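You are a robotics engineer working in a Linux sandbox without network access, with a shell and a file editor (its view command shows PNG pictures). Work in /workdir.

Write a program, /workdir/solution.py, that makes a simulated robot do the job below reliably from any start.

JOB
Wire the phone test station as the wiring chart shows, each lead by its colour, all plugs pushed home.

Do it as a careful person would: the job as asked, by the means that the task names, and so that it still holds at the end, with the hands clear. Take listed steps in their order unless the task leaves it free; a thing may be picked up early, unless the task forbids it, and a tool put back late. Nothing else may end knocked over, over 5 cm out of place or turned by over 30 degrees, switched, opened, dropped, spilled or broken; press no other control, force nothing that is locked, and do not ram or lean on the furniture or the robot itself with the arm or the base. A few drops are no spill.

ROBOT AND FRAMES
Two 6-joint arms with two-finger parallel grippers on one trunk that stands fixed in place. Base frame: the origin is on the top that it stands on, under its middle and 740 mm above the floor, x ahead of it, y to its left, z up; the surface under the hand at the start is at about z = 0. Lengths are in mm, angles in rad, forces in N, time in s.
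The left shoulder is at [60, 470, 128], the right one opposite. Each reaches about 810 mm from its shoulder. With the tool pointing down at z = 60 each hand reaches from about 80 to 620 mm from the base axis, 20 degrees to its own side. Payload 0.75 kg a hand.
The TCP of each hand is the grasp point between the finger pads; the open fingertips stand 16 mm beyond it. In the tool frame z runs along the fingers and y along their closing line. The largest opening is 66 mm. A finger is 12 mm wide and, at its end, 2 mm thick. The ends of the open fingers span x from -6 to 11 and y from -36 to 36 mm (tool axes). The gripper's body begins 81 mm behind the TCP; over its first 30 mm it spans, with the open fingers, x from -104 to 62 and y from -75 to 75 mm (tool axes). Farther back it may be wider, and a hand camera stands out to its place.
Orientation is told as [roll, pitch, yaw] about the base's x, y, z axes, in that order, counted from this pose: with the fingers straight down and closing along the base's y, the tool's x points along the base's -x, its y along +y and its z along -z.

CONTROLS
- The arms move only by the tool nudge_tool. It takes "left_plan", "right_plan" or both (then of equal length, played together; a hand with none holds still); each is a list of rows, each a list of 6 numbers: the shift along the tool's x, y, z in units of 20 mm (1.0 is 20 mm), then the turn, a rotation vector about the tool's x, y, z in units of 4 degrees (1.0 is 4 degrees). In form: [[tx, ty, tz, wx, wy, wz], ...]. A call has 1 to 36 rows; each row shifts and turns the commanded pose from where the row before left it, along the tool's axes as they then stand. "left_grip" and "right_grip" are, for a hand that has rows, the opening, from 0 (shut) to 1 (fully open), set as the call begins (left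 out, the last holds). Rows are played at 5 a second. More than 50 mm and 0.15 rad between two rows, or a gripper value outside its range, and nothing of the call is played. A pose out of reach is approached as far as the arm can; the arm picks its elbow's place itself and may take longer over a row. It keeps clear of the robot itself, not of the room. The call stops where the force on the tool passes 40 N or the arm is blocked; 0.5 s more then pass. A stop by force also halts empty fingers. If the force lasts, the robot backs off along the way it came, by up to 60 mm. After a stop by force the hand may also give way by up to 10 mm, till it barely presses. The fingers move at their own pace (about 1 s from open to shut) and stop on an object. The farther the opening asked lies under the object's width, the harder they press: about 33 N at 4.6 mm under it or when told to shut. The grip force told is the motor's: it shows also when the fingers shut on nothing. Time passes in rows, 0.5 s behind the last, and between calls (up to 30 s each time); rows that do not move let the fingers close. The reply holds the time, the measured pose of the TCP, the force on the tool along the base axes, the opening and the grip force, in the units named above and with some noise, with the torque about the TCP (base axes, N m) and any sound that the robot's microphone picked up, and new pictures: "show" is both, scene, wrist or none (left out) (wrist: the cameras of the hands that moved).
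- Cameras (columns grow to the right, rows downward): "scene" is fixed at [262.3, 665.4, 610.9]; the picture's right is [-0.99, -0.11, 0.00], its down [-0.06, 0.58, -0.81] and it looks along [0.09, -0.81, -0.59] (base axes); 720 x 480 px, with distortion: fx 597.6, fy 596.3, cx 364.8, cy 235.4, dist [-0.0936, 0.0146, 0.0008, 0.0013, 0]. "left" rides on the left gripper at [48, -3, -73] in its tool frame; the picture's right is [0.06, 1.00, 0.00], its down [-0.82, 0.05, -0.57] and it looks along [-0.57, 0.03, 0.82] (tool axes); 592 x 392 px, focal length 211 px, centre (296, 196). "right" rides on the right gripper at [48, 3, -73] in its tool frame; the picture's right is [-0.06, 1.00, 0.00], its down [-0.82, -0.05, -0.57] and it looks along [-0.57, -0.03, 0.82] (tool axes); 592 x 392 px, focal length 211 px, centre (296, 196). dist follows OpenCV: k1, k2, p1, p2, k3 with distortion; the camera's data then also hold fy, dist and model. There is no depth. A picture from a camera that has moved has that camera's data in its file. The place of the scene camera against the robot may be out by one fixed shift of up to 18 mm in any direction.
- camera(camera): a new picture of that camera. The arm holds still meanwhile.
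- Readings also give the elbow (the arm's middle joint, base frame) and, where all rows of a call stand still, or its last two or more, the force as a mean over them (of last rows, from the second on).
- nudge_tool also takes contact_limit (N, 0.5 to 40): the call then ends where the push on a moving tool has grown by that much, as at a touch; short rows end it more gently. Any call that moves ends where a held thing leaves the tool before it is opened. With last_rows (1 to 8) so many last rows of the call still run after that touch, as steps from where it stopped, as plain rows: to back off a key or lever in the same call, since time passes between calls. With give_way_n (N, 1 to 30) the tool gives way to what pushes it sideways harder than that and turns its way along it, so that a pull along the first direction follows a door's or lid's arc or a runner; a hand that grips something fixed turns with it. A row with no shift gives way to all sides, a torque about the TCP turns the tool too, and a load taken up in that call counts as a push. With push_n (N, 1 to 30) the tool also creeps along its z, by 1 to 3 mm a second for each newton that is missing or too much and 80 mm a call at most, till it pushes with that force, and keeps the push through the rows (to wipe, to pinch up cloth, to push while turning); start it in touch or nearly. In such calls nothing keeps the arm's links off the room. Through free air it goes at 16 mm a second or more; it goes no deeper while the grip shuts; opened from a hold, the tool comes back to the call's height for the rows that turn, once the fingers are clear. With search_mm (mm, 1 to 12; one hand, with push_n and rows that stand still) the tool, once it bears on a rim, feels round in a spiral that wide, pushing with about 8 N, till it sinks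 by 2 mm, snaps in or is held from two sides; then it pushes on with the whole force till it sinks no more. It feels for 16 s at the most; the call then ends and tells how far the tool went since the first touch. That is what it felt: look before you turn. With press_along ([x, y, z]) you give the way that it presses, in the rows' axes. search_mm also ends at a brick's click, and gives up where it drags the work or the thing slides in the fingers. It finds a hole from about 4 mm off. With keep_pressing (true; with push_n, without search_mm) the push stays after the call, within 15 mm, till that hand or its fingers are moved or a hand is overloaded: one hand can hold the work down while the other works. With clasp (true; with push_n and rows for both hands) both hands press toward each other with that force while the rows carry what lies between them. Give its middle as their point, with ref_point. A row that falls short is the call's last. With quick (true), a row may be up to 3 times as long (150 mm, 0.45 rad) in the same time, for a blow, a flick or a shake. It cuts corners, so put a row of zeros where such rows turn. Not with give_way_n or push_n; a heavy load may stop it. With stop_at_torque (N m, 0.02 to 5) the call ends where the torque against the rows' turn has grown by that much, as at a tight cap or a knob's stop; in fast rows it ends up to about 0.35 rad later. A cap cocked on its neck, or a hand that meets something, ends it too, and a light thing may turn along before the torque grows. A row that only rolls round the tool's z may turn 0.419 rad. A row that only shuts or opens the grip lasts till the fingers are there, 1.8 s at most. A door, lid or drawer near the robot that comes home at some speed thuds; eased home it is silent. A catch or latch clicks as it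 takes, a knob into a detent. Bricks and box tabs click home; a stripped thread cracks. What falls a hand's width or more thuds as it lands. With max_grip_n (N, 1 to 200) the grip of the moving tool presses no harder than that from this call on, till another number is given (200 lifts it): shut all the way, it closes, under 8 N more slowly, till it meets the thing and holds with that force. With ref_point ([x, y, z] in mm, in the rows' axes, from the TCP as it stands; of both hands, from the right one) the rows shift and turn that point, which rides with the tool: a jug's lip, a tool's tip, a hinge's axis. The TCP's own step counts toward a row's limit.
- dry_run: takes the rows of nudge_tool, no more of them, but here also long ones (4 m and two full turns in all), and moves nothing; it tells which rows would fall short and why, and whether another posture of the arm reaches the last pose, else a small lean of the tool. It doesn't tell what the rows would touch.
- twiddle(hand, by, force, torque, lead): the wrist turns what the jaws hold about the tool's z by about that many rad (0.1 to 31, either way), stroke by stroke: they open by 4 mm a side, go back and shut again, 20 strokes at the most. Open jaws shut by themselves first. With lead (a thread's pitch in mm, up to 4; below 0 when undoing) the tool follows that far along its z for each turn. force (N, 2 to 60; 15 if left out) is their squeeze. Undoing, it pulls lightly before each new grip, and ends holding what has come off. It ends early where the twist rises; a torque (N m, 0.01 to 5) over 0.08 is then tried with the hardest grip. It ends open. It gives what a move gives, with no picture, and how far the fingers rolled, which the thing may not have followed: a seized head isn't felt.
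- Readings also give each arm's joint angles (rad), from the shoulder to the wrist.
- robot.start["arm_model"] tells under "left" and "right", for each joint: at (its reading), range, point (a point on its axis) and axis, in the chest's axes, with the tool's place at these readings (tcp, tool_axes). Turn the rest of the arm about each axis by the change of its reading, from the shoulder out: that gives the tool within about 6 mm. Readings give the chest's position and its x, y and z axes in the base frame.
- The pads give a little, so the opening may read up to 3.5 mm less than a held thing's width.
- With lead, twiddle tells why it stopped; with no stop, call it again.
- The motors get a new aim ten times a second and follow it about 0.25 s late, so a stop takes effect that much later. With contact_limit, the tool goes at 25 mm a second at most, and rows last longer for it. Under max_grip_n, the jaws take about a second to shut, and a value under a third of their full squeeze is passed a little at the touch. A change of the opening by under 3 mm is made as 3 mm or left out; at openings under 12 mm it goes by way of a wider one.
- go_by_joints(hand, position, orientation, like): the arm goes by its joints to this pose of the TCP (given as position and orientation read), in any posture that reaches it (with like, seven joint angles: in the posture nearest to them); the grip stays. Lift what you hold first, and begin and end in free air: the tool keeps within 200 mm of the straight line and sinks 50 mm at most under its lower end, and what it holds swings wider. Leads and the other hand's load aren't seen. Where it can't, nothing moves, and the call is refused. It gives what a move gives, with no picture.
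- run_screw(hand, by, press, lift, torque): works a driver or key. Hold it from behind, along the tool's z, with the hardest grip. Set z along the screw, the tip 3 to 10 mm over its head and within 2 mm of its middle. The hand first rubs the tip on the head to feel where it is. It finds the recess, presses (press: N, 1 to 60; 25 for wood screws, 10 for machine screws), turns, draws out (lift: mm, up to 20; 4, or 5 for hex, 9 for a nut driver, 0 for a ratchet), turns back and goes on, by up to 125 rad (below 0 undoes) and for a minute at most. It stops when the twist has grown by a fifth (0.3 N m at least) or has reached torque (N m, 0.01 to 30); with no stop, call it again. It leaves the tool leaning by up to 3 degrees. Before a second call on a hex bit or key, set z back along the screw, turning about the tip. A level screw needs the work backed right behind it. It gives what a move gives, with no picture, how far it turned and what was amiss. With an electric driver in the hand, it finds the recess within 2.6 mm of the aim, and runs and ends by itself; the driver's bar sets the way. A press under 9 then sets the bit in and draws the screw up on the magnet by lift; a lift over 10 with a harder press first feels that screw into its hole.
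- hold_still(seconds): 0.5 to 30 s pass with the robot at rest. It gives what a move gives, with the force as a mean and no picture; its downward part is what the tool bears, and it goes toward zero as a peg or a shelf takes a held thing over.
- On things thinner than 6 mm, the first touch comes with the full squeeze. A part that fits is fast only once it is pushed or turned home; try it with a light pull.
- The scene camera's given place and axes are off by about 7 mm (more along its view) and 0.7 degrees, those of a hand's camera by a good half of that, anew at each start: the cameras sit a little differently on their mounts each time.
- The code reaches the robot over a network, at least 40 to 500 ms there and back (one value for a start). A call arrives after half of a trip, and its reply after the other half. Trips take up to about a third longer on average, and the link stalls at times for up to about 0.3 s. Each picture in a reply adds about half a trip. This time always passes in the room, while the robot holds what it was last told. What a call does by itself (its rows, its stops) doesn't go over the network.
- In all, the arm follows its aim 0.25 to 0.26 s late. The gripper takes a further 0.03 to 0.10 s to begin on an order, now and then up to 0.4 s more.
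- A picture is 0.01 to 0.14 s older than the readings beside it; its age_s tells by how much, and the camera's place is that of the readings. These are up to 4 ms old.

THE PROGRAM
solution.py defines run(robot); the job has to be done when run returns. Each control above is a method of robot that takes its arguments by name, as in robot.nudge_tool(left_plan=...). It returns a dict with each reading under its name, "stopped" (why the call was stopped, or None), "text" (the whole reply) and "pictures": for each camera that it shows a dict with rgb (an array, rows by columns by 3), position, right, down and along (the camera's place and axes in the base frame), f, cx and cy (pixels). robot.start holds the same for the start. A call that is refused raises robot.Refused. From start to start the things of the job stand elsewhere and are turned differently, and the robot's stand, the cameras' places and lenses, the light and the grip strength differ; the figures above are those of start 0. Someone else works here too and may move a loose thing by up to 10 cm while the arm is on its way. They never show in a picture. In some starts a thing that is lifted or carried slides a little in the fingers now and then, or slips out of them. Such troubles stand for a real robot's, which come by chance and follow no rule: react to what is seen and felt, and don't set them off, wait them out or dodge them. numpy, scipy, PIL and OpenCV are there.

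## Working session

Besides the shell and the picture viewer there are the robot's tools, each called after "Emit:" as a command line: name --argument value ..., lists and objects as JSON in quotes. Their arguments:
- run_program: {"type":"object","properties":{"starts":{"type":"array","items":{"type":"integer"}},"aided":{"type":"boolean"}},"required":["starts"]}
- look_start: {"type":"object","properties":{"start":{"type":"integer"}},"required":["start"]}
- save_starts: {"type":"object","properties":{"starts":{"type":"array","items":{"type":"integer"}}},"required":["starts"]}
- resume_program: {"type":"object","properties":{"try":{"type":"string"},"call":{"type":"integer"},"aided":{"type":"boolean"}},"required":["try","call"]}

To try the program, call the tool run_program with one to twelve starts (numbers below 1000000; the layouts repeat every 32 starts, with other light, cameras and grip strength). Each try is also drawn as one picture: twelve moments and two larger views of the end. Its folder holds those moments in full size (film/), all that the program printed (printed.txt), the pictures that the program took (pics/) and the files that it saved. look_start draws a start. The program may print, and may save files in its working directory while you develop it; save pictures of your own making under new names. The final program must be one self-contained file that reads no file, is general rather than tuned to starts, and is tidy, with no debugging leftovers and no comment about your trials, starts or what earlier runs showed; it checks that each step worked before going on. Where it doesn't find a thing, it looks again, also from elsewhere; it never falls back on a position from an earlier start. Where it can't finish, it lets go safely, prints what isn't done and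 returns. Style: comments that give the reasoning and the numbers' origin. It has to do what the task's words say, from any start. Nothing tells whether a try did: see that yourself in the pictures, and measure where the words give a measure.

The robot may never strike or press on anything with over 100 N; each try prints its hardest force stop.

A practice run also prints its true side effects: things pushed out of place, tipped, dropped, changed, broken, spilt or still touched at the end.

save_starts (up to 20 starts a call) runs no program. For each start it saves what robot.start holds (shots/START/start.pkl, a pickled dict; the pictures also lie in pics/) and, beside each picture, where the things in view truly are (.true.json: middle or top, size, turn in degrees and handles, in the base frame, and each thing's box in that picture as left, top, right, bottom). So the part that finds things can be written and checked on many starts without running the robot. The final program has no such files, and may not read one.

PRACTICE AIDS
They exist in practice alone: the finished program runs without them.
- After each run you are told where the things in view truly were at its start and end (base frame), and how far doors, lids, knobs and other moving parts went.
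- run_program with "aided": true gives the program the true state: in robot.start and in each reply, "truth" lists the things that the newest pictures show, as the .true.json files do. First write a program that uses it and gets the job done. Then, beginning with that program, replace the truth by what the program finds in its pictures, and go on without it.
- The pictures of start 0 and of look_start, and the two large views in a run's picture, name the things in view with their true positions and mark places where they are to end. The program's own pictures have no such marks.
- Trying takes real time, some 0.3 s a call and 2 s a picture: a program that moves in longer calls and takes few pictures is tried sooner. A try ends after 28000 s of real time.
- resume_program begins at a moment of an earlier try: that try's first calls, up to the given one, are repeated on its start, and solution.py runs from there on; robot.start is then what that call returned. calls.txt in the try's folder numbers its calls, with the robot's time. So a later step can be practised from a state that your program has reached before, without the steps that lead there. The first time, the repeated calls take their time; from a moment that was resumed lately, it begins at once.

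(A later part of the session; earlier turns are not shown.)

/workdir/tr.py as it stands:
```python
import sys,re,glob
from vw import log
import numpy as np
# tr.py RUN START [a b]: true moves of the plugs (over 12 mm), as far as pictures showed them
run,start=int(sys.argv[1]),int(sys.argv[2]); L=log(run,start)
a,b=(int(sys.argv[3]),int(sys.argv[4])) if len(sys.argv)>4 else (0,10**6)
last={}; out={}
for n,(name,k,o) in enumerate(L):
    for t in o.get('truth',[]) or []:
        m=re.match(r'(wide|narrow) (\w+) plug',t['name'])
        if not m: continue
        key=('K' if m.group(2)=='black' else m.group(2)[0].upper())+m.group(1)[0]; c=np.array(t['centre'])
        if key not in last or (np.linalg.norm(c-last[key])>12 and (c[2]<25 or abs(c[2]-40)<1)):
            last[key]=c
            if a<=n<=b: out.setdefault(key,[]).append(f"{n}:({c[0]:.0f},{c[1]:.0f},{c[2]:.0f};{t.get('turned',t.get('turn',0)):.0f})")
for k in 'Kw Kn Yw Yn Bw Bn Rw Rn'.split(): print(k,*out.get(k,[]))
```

```bash
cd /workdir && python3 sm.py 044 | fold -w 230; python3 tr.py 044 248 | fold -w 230
```

```text
== 228 | S blue/yellow| PASS blue red -276| 22 B>IN c0 P shift| 46 B>POWER c73 P shift| 65 R>OUT c0| 80 R>OUT c0 +| PASS black yellow -37| 109 K>pink c0 -| I 150 pink 0.77 1.5 0| 170 K>PHONE c53 P shift| 189 Y>READER c0 +| 212 Y>b
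attery c0 +| 239 K>PHONE c0 +| 268 R>green c0 +| 305 B>POWER c44 +| 329 B>IN c0 +| I 361 green 0.96 2.0 1
== 230 | S | PASS blue red -218| 20 B>IN c0 P shift| 38 B>POWER c0 +| 62 R>OUT c0 +| PASS black yellow 80| 89 K>pink c0 +| 119 K>PHONE c0 P shift| 138 Y>READER c0 +| 162 Y>battery c0 +| 185 K>PHONE c0 +| 209 R>green c0 shift| 226 
R>green c0 +| 252 B>IN c0 +
== 231 | S | PASS blue red -233| 20 B>IN c0 P shift| 38 B>POWER c0 +| 63 R>OUT c0 +| PASS black yellow 40| 94 K>pink c0 +| 119 K>PHONE c0 P shift| 139 Y>READER c0 +| 163 Y>battery c0 +| 186 K>PHONE c0 +| 213 R>green c1 +| 238 B>IN
 c0 +| I 265 PHONE 0.57 1.2 0| I 266 PHONE 0.43 0.9 -1| I 267 PHONE 0.55 0.9 1
== 232 | S red/blue| PASS yellow black 314| 21 Y>READER c0 P shift| 42 Y>battery c0 +| PASS red blue 40| 71 R>OUT c0 P shift| 88 R>green c0 +| 119 B>IN c0 +| 146 B>POWER c0 +| 172 R>OUT c0 shift| 189 R>OUT c0 shift-CABLE w3.7| 199
 R>OUT c0 shift-CABLE w3.5| 212 R>OUT c0 shift| 227 R>OUT c0 +| 256 K>pink c0 +| 282 K>PHONE c0 +| 308 Y>READER c104 +
== 233 | S | PASS blue red -178| 22 B>IN c0 P shift| 40 B>POWER c45 - +| 83 R>OUT c0 +| PASS black yellow 79| 113 K>pink c0 !124 stopped in row 1 (left hand): the| 127 K>pink c0 +| 154 K>PHONE c0 P shift| 174 Y>READER c0 +| 198 Y>
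battery c0 +| 223 K>PHONE c0 +| 251 R>green c0 shift| 269 R>green c0 +| 297 B>IN c0 +
== 234 | S yellow/blue| PASS yellow black 217| 21 Y>READER c0 P shift| 38 Y>battery c0 - +| PASS blue red -284| 77 B>IN c0 P shift| 96 B>POWER c0 +| 120 R>OUT c0 +| 145 R>green c0 +| 174 B>IN c0 +| 202 K>pink c0 shift| 219 K>pink 
c0 +| 246 K>PHONE c0 +| 269 Y>READER c93 +
== 235 | S blue/red red/blue| 20 R>OUT c0 UNLINK| S blue/red| PASS blue red -263| 50 B>IN c0 P shift| 69 B>POWER c151 P shift w0.0 !78 the fingers are 0.0 mm apart on| 81 B>POWER c164 P shift-CABLE w1.4| 90 B>POWER c53 P shift| 10
7 R>OUT c0 +| PASS black yellow 33| 135 K>pink c0 +| 161 K>PHONE c0 P shift| 181 Y>READER c0 +| 204 Y>battery c0 - +| 233 K>PHONE c0 +| 258 R>green c0 +| 283 B>POWER c0 +| 320 B>IN c0 +| I 348 PHONE 0.47 0.4 0| I 349 PHONE 0.55 0.
3 1
== 237 | S red/blue blue/red| 20 B>IN c0 UNLINK| S red/blue| PASS yellow black 306| 50 Y>READER c0 P shift| 68 Y>battery c0 P shift| PASS red blue -30| 91 R>OUT c0 P shift| 108 R>green c4 -| I 134 green 0.98 4.3 -1| 152 B>IN c0 +|
 174 B>POWER c0 +| 199 R>OUT c0 +| 225 K>pink c0 +| 249 K>PHONE c0 +| 277 Y>READER c47 +| 301 Y>battery c28 +
== 238 | S | PASS blue red -230| 20 B>IN c0 P shift| 41 B>POWER c0 +| 67 R>OUT c0 +| PASS black yellow 48| 98 K>pink c0 +| 125 K>PHONE c0 P shift| 144 Y>READER c0 +| 167 Y>battery c0 - +| 197 K>PHONE c0 +| 221 R>green c0 +| 246 B>
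IN c0 +
== 239 | S red/blue| PASS yellow black 344| 21 Y>READER c0 P shift| 39 Y>battery c0 P shift| 57 Y>battery c0 P shift| PASS red blue -1| 81 R>OUT c10 P shift| 97 R>green c0 +| 122 B>IN c0 +| 150 B>POWER c0 +| 174 R>OUT c0 +| 203 K>
pink c0 +| 231 K>PHONE c0 +| 259 Y>battery c0 +| 288 Y>READER c122 shift| 304 Y>READER c0 +| I 331 green 0.96 1.5 4| I 333 pink 0.79 1.5 -1
== 241 | S yellow/black black/yellow blue/red| 21 Y>READER c0 UNLINK| S black/yellow blue/red| PASS blue red -195| 52 B>IN c0 +| 76 B>POWER c0 +| 102 R>OUT c0 +| PASS black yellow 10| 130 K>pink c0 shift| 150 K>pink c0 +| 174 K>PH
ONE c73 P shift| 193 Y>READER c0 +| 218 Y>battery c0 +| 242 K>PHONE c0 +| 267 R>green c0 +| I 295 PHONE 0.52 0.7 0| I 296 PHONE 0.49 0.6 0| I 297 PHONE 0.36 0.2 1
== 248 | S yellow/blue blue/yellow| 21 Y>battery c0 UNLINK| S blue/yellow| PASS blue red -238| 51 B>IN c0 P shift| 70 B>POWER c99 !83 the plug doesn't sit well in the| 90 B>POWER c24 +| 116 R>OUT c0 +| PASS black yellow -65| 147 K
>pink c0 P shift| 169 K>PHONE c0 P shift| 200 Y>READER c0 +| 225 Y>battery c0 +| 250 K>pink c0 +| 279 K>PHONE c34 shift !284 the plug isn't where it was| 287 K>PHONE c11 shift !293 the plug isn't where it was| 296 K>PHONE c20 shif
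t w17.6| 314 K>PHONE c39 !318 the plug isn't where it was| 321 K>PHONE c53 !325 the plug isn't where it was| 328 K>PHONE c0 shift| 346 K>PHONE c51 w10.1| 361 K>PHONE c29 w8.3| 376 K>PHONE c1 w7.9| 391 K>PHONE c0 shift w7.8| 407 R>
green c110 shift| 424 R>green c0 shift| 440 R>green c0 +| 467 B>IN c0 +| I 496 pink 0.06 6.1 5| I 497 pink 0.06 7.8 10| I 498 pink 0.05 5.4 5| 508 K>PHONE c114 w6.8 !517 the fingers are 6.8 mm apart on| 521 K>PHONE c92 shift w6.9 
!529 the fingers are 6.9 mm apart on| 535 K>PHONE c61 shift-CABLE w3.2| 546 K>PHONE c269 w7.9 !560 stopped in row 5 (left hand): the| 580 K>PHONE c167 w9.5| 619 K>PHONE c9 w13.3| 632 K>PHONE c5| 651 K>PHONE c12| 668 K>PHONE c47 !6
72 the plug isn't where it was| 675 K>PHONE c21 shift !680 the plug isn't where it was| 683 K>pink c0 shift
Kw 0:(360,270,5;0) 159:(349,230,9;0) 160:(328,203,8;0) 180:(212,-89,20;0) 182:(213,-90,7;0) 259:(224,-89,13;0) 260:(271,-59,15;0) 261:(310,-54,11;0) 262:(334,-52,12;0) 263:(350,-51,12;0) 269:(364,-48,12;0) 284:(376,-70,9;0) 309:(3
64,9,21;0) 317:(370,1,11;0) 319:(365,-13,12;0) 326:(364,-28,9;0) 342:(329,101,19;0) 354:(330,110,8;0) 357:(270,67,21;0) 367:(272,60,9;0) 371:(242,-18,23;0) 374:(239,-26,12;0) 387:(358,-37,20;0) 401:(315,-89,24;0) 403:(313,-90,11;0
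) 528:(326,-91,10;0) 541:(315,-45,10;0) 562:(310,-17,22;0) 564:(309,-21,9;0) 591:(224,157,22;0) 593:(220,159,9;0) 663:(177,209,11;0) 696:(178,229,14;0) 697:(229,43,9;0)
Kn 0:(317,214,4;0) 160:(322,-84,19;0) 162:(322,-84,6;0) 178:(329,-69,6;0) 179:(299,-80,5;0) 264:(419,-50,40;0) 340:(298,142,19;0) 341:(269,151,10;0) 355:(260,147,20;0) 356:(209,107,10;0) 369:(213,69,8;0) 370:(259,141,14;0) 371:(22
6,-100,10;0) 386:(369,-109,10;0) 399:(357,-97,15;0) 400:(323,-142,11;0) 421:(315,-153,8;0) 541:(299,-98,14;0) 552:(290,-104,8;0) 559:(270,-81,17;0) 560:(275,-64,18;0) 561:(273,-86,10;0) 589:(262,-67,16;0) 590:(260,65,11;0) 664:(21
8,219,22;0) 666:(219,216,7;0) 680:(219,229,8;0) 697:(323,-31,11;0)
Yw 0:(330,130,5;0) 213:(418,197,40;0) 666:(430,198,40;0)
Yn 0:(368,71,4;0) 32:(393,-30,16;0) 34:(396,-28,4;0) 209:(393,-16,4;0) 236:(405,284,40;0) 238:(423,285,40;0)
Bw 0:(363,-6,5;0) 62:(355,-40,15;0) 63:(359,-54,10;0) 76:(361,-66,5;0) 86:(326,-170,24;0) 87:(333,-176,5;0) 103:(384,-266,40;0) 104:(404,-265,40;0) 105:(418,-264,40;0)
Bn 0:(397,-67,4;0) 63:(347,-334,21;0) 65:(348,-336,6;0) 97:(345,-324,4;0) 111:(351,-335,4;0) 480:(406,-188,40;0) 482:(424,-189,40;0)
Rw 0:(286,-143,5;0) 76:(278,-131,5;0) 129:(420,-140,40;0) 589:(408,-119,10;0) 590:(394,141,6;0) 591:(388,161,5;0) 662:(375,155,9;0) 663:(323,239,6;0)
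Rn 0:(321,-204,4;0) 130:(357,-226,4;0) 418:(361,-51,20;0) 420:(363,-51,5;0) 422:(359,-39,6;0) 434:(332,66,22;0) 436:(334,64,6;0) 438:(329,52,6;0) 453:(384,54,40;0) 461:(429,50,40;0)
```

```bash
cd /workdir && wc -l src/*.py dev.py && cat build.sh && ls runs | tail -15 && diff -r src src_run044 && echo same
```

```text
   204 src/a_arm.py
   180 src/b_shapes.py
    91 src/c_hand.py
   155 src/d_world.py
   385 src/e_plugs.py
    56 src/f_sockets.py
   161 src/g_rig.py
   899 src/h_job.py
     4 src/z_main.py
    65 dev.py
  2200 total
cd /workdir; cat src/*.py dev.py > solution.py; python3 -c "import solution"
043_start214
043_start215
043_start216
044_start228
044_start230
044_start231
044_start232
044_start233
044_start234
044_start235
044_start237
044_start238
044_start239
044_start241
044_start248
same
```

```bash
cd /workdir && cat src/h_job.py | head -520
```

```text
# ---------------------------------------------------------------- the job

# The wiring chart: each lead's wide and narrow end.
WIRING = {"yellow": ("computer READER", "battery reader LINK"),
          "black": ("computer PHONE", "pink phone"),
          "red": ("meter OUT", "green phone"),
          "blue": ("charger POWER", "meter IN")}
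NEIGHBOURS = [("black", "yellow"), ("yellow", "blue"), ("blue", "red")]     # as the leads lie, from the left


class Grip:
    """How a hand takes a lead. `place` is where the fingertips meet the bench, in the frame of
    the plug's foot: beside the body, or else beside the cable. For a plug that the twist in its
    cable keeps tilted, the hand is rolled to match."""

    def __init__(self, hand, lean, kind, place=None, roll=0.0):
        self.hand, self.lean, self.roll, self.on_body = hand, lean, roll, place is None
        self.place = along(-10) if self.on_body else place
        self.width = kind.width if self.on_body else CABLE
        self.opening = self.width + 12
        self.slant = 0.0        # how far the hand comes from behind, for each mm that it comes down
        self.shut = None        # the opening once the fingers have hold
        self.shallow = False    # whether they stood on something, and have hold of the plug's top only

    def axis(self, plug):
        """The plug's foot, raised to its middle and rolled as the hand is."""
        return plug.foot @ frame(turn(X * self.roll), Z * (plug.middle[2] - plug.foot[2, 3]))

    def pose(self, plug, height=0.0):
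        """The tool's pose with the lower fingertip this high over the plug's foot."""
        axes, axis = tool_axes(0, self.lean), self.axis(plug)
        tips = np.array([TIP_NEAR, TIP_FAR]) * [1, 0, 1] @ axes.T
        # A rolled hand has to stay higher, as its lower finger meets the bench first.
        rise = max(0, (self.opening / 2 + 2) * abs(np.sin(self.roll)) - max(plug.foot[2, 3], 0))
        up = (height + rise + plug.foot[2, 3] - axis[2, 3]) / np.cos(self.roll)
        # The near corner is 4 mm behind the middle of the tip's edge.
        origin = -4 - self.slant * max(height - 12, 0) - tips[0, 0], 0, up - tips[:, 2].min()
        return axis @ self.place @ frame(axes, origin)


def outside(zone, y):
    """How far y lies outside a range; below 0 within it."""
    return np.maximum(zone[0] - y, y - zone[1])


def trail_places(plug, trail):
    """Frames along the cable that face the plug, in the frame of its foot."""
    points = apply(invert(plug.foot), trail) * [1, 1, 0]
    return [frame(about_z(np.arctan2(*(ahead - behind)[1::-1])), point)
            for ahead, point, behind in zip(points, points[1:], points[2:])]


class Job(Rig):
    def __init__(self, robot):
        super().__init__(robot)
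        self.seen = {}          # (colour, kind): the plug as last seen lying on the bench
        self.mirages = []       # things that were taken for plugs, and weren't
        self.glimpse = None     # the likeliest thing in the last search that wasn't clearly a plug, with its picture
        self.dragged = set()    # (colour, kind) of the plugs that have been drawn back by the cable
        self.awkward = []       # plugs as they lay when they couldn't be gripped by their sides
        self.home = {}          # socket: the colour of the plug that is in it
        self.held = None        # the plug that the busy hand has, in the tool's frame
        self.chance = np.random.default_rng(0)      # so that a second search looks from other places

    def mouth(self, socket):
        return self.world.station @ socket.place

    # ------------------------------------------------------------ finding a plug

    def plausible(self, plug, sight):
        """Whether a sighting is neither a plug that is home nor a known mirage. Beside the leads' part of the
        bench lie cells, a cloth and a dark mat, whose edges pass for plugs with a merit of up to 0.6."""
        eye = sight.camera[:3, 3]
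        ray = (plug.middle - eye) / np.linalg.norm(plug.middle - eye)
        seated = [apply(self.mouth(socket), -12 * X) for socket in self.home if self.home[socket] == plug.colour]
        stray = outside((-470, 350 if plug.colour == "black" else 440), plug.middle[1] - self.world.state[1]) > 0
        return not (stray and plug.merit < 0.7
                    or any(np.linalg.norm(np.cross(spot - eye, ray)) < 14 for spot in seated)
                    or any(other.colour == plug.colour and other.distance(plug) < 12 for other in self.mirages))

    def remember(self, sight, colour):
        """Notes the loose plugs of this colour, and those of leads that haven't been seen whole yet."""
        for lead in WIRING:
            loose = [SOCKETS[name].kind for name in WIRING[lead] if SOCKETS[name] not in self.home]
            if lead != colour and (len(loose) < 2 or all((lead, kind) in self.seen for kind in loose)):
                continue
            found, doubles = {}, []
            for plug in sight.find(lead, loose[0] if len(loose) == 1 else None):
                note("      saw", lead, plug.kind.name, plug.middle[:2].round(), round(np.degrees(plug.heading)), round(plug.merit, 2)) if plug.merit > 0.3 else 0
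                if not self.plausible(plug, sight):
                    continue
                if plug.merit <= 0.42:
                    if lead == colour and plug.merit > (self.glimpse[0].merit if self.glimpse else 0.27):
                        self.glimpse = plug, sight
                elif plug.kind not in loose or found.setdefault((lead, plug.kind), plug).distance(plug) > 25:
                    doubles.append(plug)
            # A tilted plug looks like one of the other kind, though not clearly so.
            for plug in (plug.as_other_kind() for plug in doubles if lead == colour and plug.merit < 0.7):
                if plug.kind in loose and (lead, plug.kind) not in self.seen:
                    note("      relabel", plug.kind.name) if (lead, plug.kind) not in found else 0
                    found.setdefault((lead, plug.kind), plug)
            self.seen.update(found)

    def nearer_first(self, spot, favourite=None):
        return sorted(self.hands, key=lambda hand: (hand is not favourite, -spot[1] * hand.sign - 40 * (hand is self.busy)))

    def locate(self, colour, socket, near=None):
        """Looks down on the plug: where it was last seen, or else all over the bench from `near` outward.
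        With no such hint it begins at the lead's other plug, or before the socket."""
        key, self.glimpse = (colour, socket.kind), None
        if near is None:
            others = [plug.middle for plug in self.seen.values() if plug.colour == colour]
            near = others[0] if others else self.mouth(socket)[:3, 3] - 110 * X
        spots = lattice(np.arange(self.world.state[0] - 60, 70, -120), self.world.state[1] + np.arange(-400, 351, 125), [0])
        spots = sorted(spots + np.r_[self.chance.uniform(-25, 25, 2), 0], key=lambda spot: np.linalg.norm((spot - near) * [1.5, 1, 0]))
        spots.insert(0, near)
        for _ in range(len(spots) + 6):
            hint = self.seen.pop(key, None)
            if hint is None and not spots:
                break
            spot = spots.pop(0) if hint is None else hint.middle
            grip = hint and self.direct_grip(hint, socket)
            sight = self.attempt(self.look_down, spot, self.nearer_first(spot, grip and grip.hand))
            if sight:
                note("   look", self.robot.n, self.busy.side, spot[:2].round(), self.world.fit)
                self.remember(sight, colour)
                if key in self.seen and np.linalg.norm((self.seen[key].middle - spot) * [0.6, 1, 0]) < 35:
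                    return sight, self.seen.pop(key)
        return None, None

    # ------------------------------------------------------------ choosing a grip

    def can_hold(self, grip, plug, heights=(0, 55)):
        """Whether the hand can come down on the lead; under a phone's edge it has to come at a slant."""
        for grip.slant in (0.0, 0.7):
            if all(self.clear(grip.pose(plug, height), grip.opening) for height in np.linspace(*heights, 5)):
                return all(self.posture(grip.hand, grip.pose(plug, height)) is not None for height in heights) \
                    and not any(self.brushes(grip, plug, self.mouth(socket)) for socket in self.home)
        return False

    def brushes(self, grip, plug, mouth):
        """Whether the fingers, which widen upward, would meet another plug that is home in this
        mouth, or the stiff first stretch of its cable. That does give a little, so it no longer
        counts once the plug couldn't be drawn away from there."""
        if not 15 < np.linalg.norm(mouth[:3, 3] - plug.pose[:3, 3]) < 250:
            return False
        cable = [] if (plug.colour, plug.kind) in self.dragged else (-33, -42, -50)
        points = apply(mouth, np.vstack([lattice((-2, -12, -24), (-8, 8), [0]), lattice(cable, [0], [-2])]))
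        x, y, z = np.vstack([apply(invert(grip.pose(plug, height)), points) for height in (0, 12, 24, 36)]).T
        up = TIP_NEAR[2] - z
        return np.any((up > -4) & (-2 - 0.33 * up < x) & (x < 14 + 0.25 * up) & (np.abs(y) < grip.opening / 2 + 4 + 0.47 * up))

    def direct_grip(self, plug, socket, roll=0.0):
        """A grip with which one hand can both pick the plug up and push it in. At these leans
        the fingers stay clear of the device's front, and the camera sees the socket."""
        seated = plug.at(self.mouth(socket))
        for hand in sorted(self.hands, key=lambda hand: -seated.middle[1] * hand.sign):
            for lean in (0.5, 0.6, 0.7, 0.38, 0.25):
                grip = Grip(hand, lean, plug.kind, roll=roll)
                if self.can_hold(grip, plug) and self.can_hold(Grip(hand, lean, plug.kind), seated, (0, 40)):
                    return grip
        return None

    def crossed(self, sight, clutter, place, back, front, half):
        """About how many mm2 of other cables lie on or hang over a rectangle of the bench.
        Plugged leads sag from the sockets' height to the bench within some 150 mm."""
        top = np.interp(self.world.state[0] - place[0, 3], (50, 170), (42, 10))
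        spots = lattice(np.arange(back, front + 0.1), np.arange(-half, half + 0.1), np.arange(2, top, 4))
        return np.mean(sight.read(clutter, apply(place, spots))) * (front - back) * 2 * half

    def shifting_grip(self, sight, clutter, plug, trail, toward, shun):
        """The grip that other cables hinder least. `shun` are places that failed. One on the cable
        is the last resort, as it twists the lead."""
        options = []
        for place in [None] + trail_places(plug, trail)[1:]:
            grip = Grip(None, 0, plug.kind, place)
            spot = plug.foot @ grip.place
            if not grip.on_body and sight.cable_near(spot, plug.colour, 2) is None:
                continue
            cost = self.crossed(sight, clutter, spot, -8, 9, grip.opening / 2 + 1.5) \
                + 0.2 * self.crossed(sight, clutter, spot, -14, 14, grip.opening / 2 + 7) \
                + 0.1 * np.linalg.norm(grip.place[:2, 3]) + 150 * sum(np.linalg.norm(spot[:2, 3] - old) < 14 for old in shun)
            options.append((cost + (0 if grip.on_body else 250), place))
        hands = sorted(self.hands, key=lambda hand: -(plug.middle[1] + toward / 2) * hand.sign)
        for cost, place in sorted(options, key=lambda option: option[0]):
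            for hand in hands:
                for lean in (0.3, 0.1, 0.5, -0.1, -0.35, -0.6) if place is None else (0.05, 0.25, -0.15, 0.45):
                    grip = Grip(hand, lean, plug.kind, place)
                    if self.can_hold(grip, plug):
                        note("   shift grip", hand.side, lean, grip.place[:2, 3].round(), round(cost, 1), len(trail))
                        return grip
        raise Setback("no hand can take the lead where it lies")

    def free_spot(self, sight, grip, plug, socket, zone, roll):
        """Where to lay the plug down, clear of cables, so that it can be taken to its socket.
        If this hand can reach that far, its y is within `zone`."""
        mouth = self.mouth(socket)[:3, 3]
        spots = lattice(mouth[0] - np.arange(70, 260, 15), self.world.state[1] + np.arange(-435, 406, 15), (0, -0.4, 0.4, -0.8, 0.8))
        costs = (np.linalg.norm(spots[:, :2] - plug.pose[:2, 3], axis=1) + 50 * np.abs(spots[:, 2])
                 + np.linalg.norm(spots[:, :2] - (mouth - 110 * X)[:2], axis=1)) / 2
        short = outside(zone, spots[:, 1])
        costs += 2 * np.clip(short + 30, 0, 30) + 1e4 * (short > 0)
        for hand in self.hands:
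            costs += 3 * np.maximum(225 - np.linalg.norm(spots[:, :2] - hand.points[1, :2], axis=1), 0)
        for other in (SOCKETS[name] for name in WIRING[plug.colour] if name != socket.name):
            apart = spots[:, :2] - self.mouth(other)[:2, 3]
            if other in self.home:
                # The cable is 380 mm long, and needs some of that to bend.
                costs += 1e6 * (np.linalg.norm(apart, axis=1) > 250)
            else:
                # Before that socket the lead's other end is going to hang.
                costs += 4 * np.clip(65 - np.abs(apart[:, 1]), 0, 45) * np.clip((170 + apart[:, 0]) / 70, 0.3, 1)
        for other in self.seen.values():
            apart = np.linalg.norm(spots[:, :2] - other.middle[:2], axis=1)
            costs += 1e6 * (apart < 38)
            if other.colour == plug.colour:
                # The lead's other plug is dragged about a little as this one is moved.
                costs += 4 * np.maximum(60 - apart, 0)
        # How a plug comes to lie depends on the run of its cable, so each time it is taken farther from where it lay badly.
        bad = [other.middle[:2] for other in self.awkward if (other.colour, other.kind) == (plug.colour, plug.kind)]
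        for old in bad:
            costs += 3 * np.maximum(min(45 * len(bad), 135) - np.linalg.norm(spots[:, :2] - old, axis=1), 0)
        spots, costs = spots[costs < 1e6], costs[costs < 1e6]
        places = [plug.at(frame(about_z(heading), (x, y, plug.kind.height / 2))) for x, y, heading in spots]

        def best(costs):
            stopgap = None
            for k in np.argsort(costs):
                if stopgap and costs[k] > 1e4 and outside(zone, stopgap.pose[1, 3]) <= 0:
                    break
                if self.can_hold(copy.copy(grip), places[k]):
                    # The plug won't come to rest quite where it is put.
                    if all(self.direct_grip(places[k].at(shifted(places[k].pose, Y * aside)), socket, roll) for aside in (-15, 15)):
                        return places[k]
                    stopgap = stopgap or places[k]
            if stopgap is None:
                raise Setback("there is no room to lay the plug down")
            return stopgap

        spot = best(costs)
        if spot.distance(plug) > 60 and not self.held:
< truncated lines 244-259 >
...ot.n, round(found.merit, 2), gap(plug.pose, found.pose) * [1, 1, 1, 57, 57, 57], self.world.fit)
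            # One that hangs in a socket can't have gone far, and a black one hardly shows there.
            if found.merit < least and plug.on_bench:
                raise Setback("the plug isn't where it was")
            return found if found.merit >= least else plug

        plug = confirm(self.look(hand).from_behind(plug), 0.3)
        # Over a raised tail the hand leans less, so that the plug sits in it as a level one would.
        lean = max(grip.lean - plug.pitch, min(grip.lean, 0)) if plug.pitch > 0.15 else grip.lean
        # A plug that was tilted may have settled since.
        roll = np.clip(plug.roll, -0.7, 0.7) * (abs(plug.roll) > 0.25) if grip.roll and plug.merit > 0.8 else grip.roll
        for fitted in (Grip(hand, lean, plug.kind, roll=roll), Grip(hand, grip.lean, plug.kind, roll=roll)):
            if self.can_hold(fitted, plug):
                grip.lean, grip.roll, grip.slant = fitted.lean, fitted.roll, fitted.slant
                break

        # The fingers go down shut and open low, which pushes aside the cables that hang nearby.
        self.go(hand, *[grip.pose(plug, 52)] * 4, grip=2)
        self.go(hand, grip.pose(plug, 17), pace=12)
        self.check_way(hand)
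        hand.play([hand.aim] * 3, grip=grip.opening, show="wrist")
        self.check_way(hand)
        # Where one of those cables is the plug's own, the plug moves with it.
        for last in (False, False, True):
            old, plug = plug, confirm(self.look(hand).track(plug, 6, 1.0), 0.25)
            if last or np.linalg.norm((plug.middle - old.middle)[:2]) < 5:
                return plug
            self.go(hand, grip.pose(plug, 17), pace=12, show="wrist")
            self.check_way(hand)

    def straddle_cable(self, grip, plug):
        """Brings the open fingers over the cable. The camera looks along the plane between them,
        so it tells how far aside the cable is, however high that hangs."""
        for _ in range(4):
            old = plug.foot @ grip.place
            spot = self.look(grip.hand).cable_near(old, plug.colour, 40)
            if spot is None:
                break
            note("   cable", self.robot.n, gap(old, spot) * [1, 1, 1, 57, 57, 57])
            grip.place = invert(plug.foot) @ spot
            if not self.can_hold(grip, plug):
                break
            self.go(grip.hand, *[grip.pose(plug, 55)] * 4, grip=grip.opening, show="wrist")
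            if np.linalg.norm(gap(old, spot)[:2]) < 4:
                return
        raise Setback("the cable isn't where it was")

    def take(self, grip, plug):
        """Shuts the fingers on a lead that lies on the bench or hangs in a socket."""
        hand = grip.hand
        self.travel(hand, grip.pose(plug, 55), pace=40, grip=66, show="wrist")
        if grip.on_body:
            plug = self.straddle_plug(grip, plug)
        else:
            self.straddle_cable(grip, plug)
        self.settle(hand, grip.pose(plug, 12 if grip.on_body else 7), 2.0, pace=12)
        self.check_way(hand)
        if grip.roll:
            # The lower finger meets the bench early, so both close in on the plug before they go right down.
            self.go(hand, grip.pose(plug, 1), pace=5, free=False)
            grip.opening = grip.width + 4
            hand.play([hand.aim] * 3, grip=grip.opening)
        self.shut_on(grip, plug)
        grip.roll, grip.opening = 0.0, grip.width + 12

    def shut_on(self, grip, plug):
        """The fingertips are set on the bench, so that they reach as far down the sides as they can;
        but lightly, or they couldn't slide shut."""
        hand, goal, lying = grip.hand, grip.pose(plug), plug.on_bench
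        self.go(hand, grip.pose(plug, -0.5), pace=4.5, free=False)
        for _ in range(4 * lying):
            high = self.world.tool(hand)[2, 3] - goal[2, 3]
            note("   down", gap(goal, self.world.tool(hand))[:3], hand.force)
            if hand.force[2] > 2.5 or high < -1.5:
                break
            hand.play([shifted(hand.aim, -Z * np.clip(high, 0.7, 2))] * 3)
        if hand.force[2] > 8:
            hand.play([hand.pressing(hand.aim, hand.force * (1 - 5 / hand.force[2]))] * 3)
        hand.play([hand.aim] * 5, grip=0)
        note("   shut", self.robot.n, hand.opening, gap(goal, self.world.tool(hand))[:3], hand.force)
        if grip.on_body and hand.opening < 1 and plug.merit < 0.7:
            self.mirages.append(plug)
        # The opening tells a plug, even one that is tilted or on its side, from a cable, and from a plug with one beside it.
        low, high = (plug.kind.height - 2, plug.kind.width + 1.8) if grip.on_body else (0.05, CABLE + 0.6)
        if hand.halted or not low < hand.opening < high:
            raise Setback(f"the fingers are {hand.opening} mm apart on a thing {grip.width} mm wide")
        grip.shut = hand.opening
        # The pads centre the plug between them. Along them, it sits as far off as the hand has ended.
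        axis = grip.axis(plug)
        ahead, _, high = axis[:3, :3].T @ gap(goal, self.world.tool(hand))[:3]
        seat = frame(turn(Y * plug.pitch), (-ahead, 0, plug.pose[2, 3] - axis[2, 3] - (max(high, 0) if lying else high)))
        self.held = plug.at(invert(goal) @ axis @ seat) if grip.on_body else None
        grip.shallow = high > 3.5

    def lift(self, grip, pull):
        """Draws the held plug back by `pull`, from under other cables, and lifts it."""
        hand = grip.hand
        here = self.world.tool(hand)
        back, pull = -about_z(heading_of(here))[:, 0], max(pull, 40 * grip.slant)
        while pull > 8 and not self.reaches(hand, 0, shifted(here, pull * back + 10 * Z)):
            pull *= 0.8
        self.go(hand, shifted(here, 4 * Z), shifted(here, pull * back + 12 * Z), shifted(here, pull * back + 55 * Z),
                pace=15, show="wrist")
        self.check_grip(grip)
        self.check_free(grip)

    def drag(self, sight, clutter, grip, plug):
        """Draws a lead back along the bench by its cable, so that its plug comes free. Lifted by
        the cable it would keep the bend, which then lies over and stands the plug on its side."""
        self.take(grip, plug)
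        hand, start, options = grip.hand, plug.foot @ grip.place, []
        here = shifted(self.world.tool(hand), 5 * Z)
        for way, length in lattice((0, -0.5, 0.5, -1, 1), (55, 35)):
            path = start @ frame(about_z(way), (0, 0, 0))
            end = shifted(here, -length * path[:3, 0])
            if self.reaches(hand, grip.opening, end) and self.passable(hand, [here, end]):
                options.append((0.2 * self.crossed(sight, clutter, path, -length - 8, -8, 8) + 20 * abs(way) - length, end))
        if not options:
            raise Setback("there is no room to draw the lead back")
        end = min(options, key=lambda option: option[0])[1]
        note("   drag", gap(here, end)[:2])
        self.go(hand, here, end, pace=8, free=False)
        self.dragged.add((plug.colour, plug.kind))
        self.seen[plug.colour, plug.kind] = plug.at(plug.pose @ along(-np.linalg.norm(gap(here, end)[:2])))
        self.let_go(hand)

    def stir(self, plug, sight):
        """Plugs that lie on one another aren't told apart, so one of them is drawn off by its cable."""
        trail = sight.trail(plug)
        if len(trail) < 20:
            return      # with less than 80 mm of cable to show, it may be anything
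        clutter = sight.clutter(plug, trail)
        grip = self.shifting_grip(sight, clutter, plug, trail, plug.middle[1], [plug.middle[:2]] * 4)
        note(self.robot.n, plug.colour, "stir it", plug.middle[:2].round(), "STIR crossed 0")
        if not grip.on_body:
            self.drag(sight, clutter, grip, plug)

    def swing(self, hand, toward):
        """Carries the held end most of the way to a spot as high up as arm and lead allow. The lead
        then unfolds in the air, and doesn't sweep along the leads that it crosses."""
        here, poses = self.world.tool(hand), []
        tethers = [self.mouth(other)[:3, 3] for other in self.home if self.home[other] == self.held.colour]
        for share in (0, 0.4, 0.8):
            spot = here[:2, 3] + share * (toward[:2] - here[:2, 3])
            for z, lean in lattice(np.arange(240, 100, -20), (0.5, 0.8)):
                pose = frame(tool_axes(heading_of(here) * (1 - share), lean), (*spot, z))
                if all(np.linalg.norm(pose[:3, 3] - tether) < 330 for tether in tethers) \
                        and self.reaches(hand, 0, pose) and self.passable(hand, poses + [pose]):
                    poses.append(pose)
                    break
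        note("   swing", *[pose[:3, 3].round() for pose in poses])
        if poses:
            self.go(hand, *poses, pace=25)

    def pull_for(self, sight, clutter, grip, plug):
        """How far to draw a lead back before lifting it: till the nose is out from under other
        cables, but not so far that the fingers drag a plugged lead along and pull it out."""
        kind, spot = plug.kind, plug.foot @ grip.place
        if self.crossed(sight, clutter, plug.foot, -8, kind.nose, kind.width / 2) < 5:
            return 6
        wanted = np.linalg.norm(grip.place[:2, 3]) + kind.nose + 6
        for pull in np.arange(24, wanted, 6):
            if self.crossed(sight, clutter, spot, 6 - pull, 12 - pull, grip.width / 2 + 6) > 6:
                return pull
        return wanted

    def check_way(self, hand):
        """In free air the force reads up to 5 N."""
        if np.linalg.norm(hand.force) > 7:
            raise Setback("something is in the fingers' way")

    def check_grip(self, grip):
        if grip.hand.opening < grip.shut - 2.5:
            raise Setback("the plug has slipped out of the fingers")

    def askew(self, grip):
        """Whether the pads fail to lie flat on the plug's sides. They give by some 0.6 mm."""
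        return abs(grip.hand.opening + 0.6 - grip.width) > 0.7

    def check_free(self, grip):
        """A cable that has come up between the fingers lies on the plug's top."""
        sight, kind = Sight(self.view(grip.hand), self.world.camera(grip.hand), {}), self.held.kind
        top = lattice(np.arange(2 - kind.length, -1), np.arange(1.5, kind.width - 1) - kind.width / 2, [kind.height / 2])
        top = apply(self.world.tool(grip.hand) @ self.held.pose, top)
        top = top[sight.view.sees(sight.pixels(top))]
        share = np.mean(sight.read(np.float32(sight.foreign(self.held.colour)), top)) if len(top) else 0.0
        note("   free", self.robot.n, len(top), round(share, 2))
        if share > 0.2:
            raise Setback("another cable lies on the plug")

    def let_go(self, hand, above=None):
        """Opens the fingers, and rises above where they are or above another pose."""
        self.held, opening = None, min(hand.opening + 12, 66)
        # A rolled hand has to rise as it opens, or its lower finger would press on the bench.
        rise = max(0, -apply(self.world.tool(hand), gripper_points(opening))[:, 2].min())
        hand.play([shifted(hand.aim, rise * Z)] * 3, grip=opening)
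        above = self.world.tool(hand) if above is None else above
        self.go(hand, shifted(above, 45 * Z - 10 * above[:3, 2]), pace=15)

    def resting(self, tool, height):
        """This pose of the tool, moved up or down till the held plug or an opened finger is that high over the bench."""
        kind = self.held.kind
        points = np.vstack([apply(self.held.pose, np.vstack([kind.nose_corners, *kind.parts])),
                            gripper_points(self.busy.opening + 12)])
        return shifted(tool, Z * (height - apply(tool, points)[:, 2].min()))

    def set_down(self, hand, pose):
        """Goes the last way down in two steps, as something may lie there and the arm is stiff."""
        for height in (7, 0):
            if hand.force[2] < 7:
                self.go(hand, shifted(pose, height * Z), pace=7, free=False)

    def on_edge(self, hand):
        """Whether the pads lie on the held plug's top and bottom."""
        return hand.opening < self.held.kind.height + 1.5

    def tilt(self, hand):
        """How far a hand has to roll to take the held plug by its sides; beyond 0.7 rad it would meet the bench."""
        if self.on_edge(hand):
            return 0.0
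        tool = self.world.tool(hand)
        roll = Sight(self.view(hand), self.world.camera(hand), {}).tilt(self.held.at(tool @ self.held.pose))
        note("   tilt", self.robot.n, round(np.degrees(roll)), round(np.degrees(np.arcsin(tool[2, 1]))))
        return np.clip(np.arcsin(tool[2, 1]) + roll, -0.7, 0.7)

    def lay_down(self, grip, spot):
        """A plug that stands on its side is tipped by 50 degrees, so that it falls flat. Either face up is
        all the same to the sockets, but the cable may resist one of the two ways."""
        hand, level = grip.hand, self.resting(grip.pose(spot), 2)
        self.travel(hand, shifted(level, 14 * Z), 85)
        self.check_grip(grip)
        goals = [level]
        if self.on_edge(hand):
            # With less lean the rolled gripper clears the bench.
            rolled = [self.resting(frame(about_z(spot.heading) @ turn(X * roll) @ tool_axes(0, lean), level[:3, 3]), 4)
                      for roll in np.outer(self.chance.permutation([-1, 1]), (0.9, 0.7)).ravel()
                      for lean in (grip.lean, min(grip.lean, 0))]
            goals = [pose for pose in rolled if self.reaches(hand, 20, pose) and self.passable(hand, [pose])] + goals
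            note("   tip", len(goals), round(np.degrees(np.arcsin(goals[0][2, 1]))))
        self.set_down(hand, goals[0])
        self.seen[spot.colour, spot.kind] = spot
        self.let_go(hand, level if len(goals) > 1 else None)

    def recover(self):
        """Lays down what is held, clear of the station and of other plugs, and lifts the open hand. A plug
        that has swung in the fingers mustn't be set on its tail, as the cable would keep the kink."""
        hand = self.busy
        try:
            if self.held and hand.opening > 1:
                here = self.world.tool(hand)
                here = shifted(here, -X * np.clip((here @ self.held.pose)[0, 3] + 55 - self.world.state[0], 0, 55))
                asides = [shifted(here, aside * Y) for aside in (0, 45, -45)]
                here = next((pose for pose in asides if self.reaches(hand, 20, pose) and all(
                    np.linalg.norm((pose[:3, 3] - other.middle)[:2]) > 38 for other in self.seen.values())), here)
                self.go(hand, here, self.resting(here, 21), pace=12, free=False)
                self.set_down(hand, self.resting(here, 7))
        except Setback:
            pass
        self.held = None
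        try:
            if self.world.tool(hand)[2, 3] < 75 or hand.opening < 20:
                self.let_go(hand)
```

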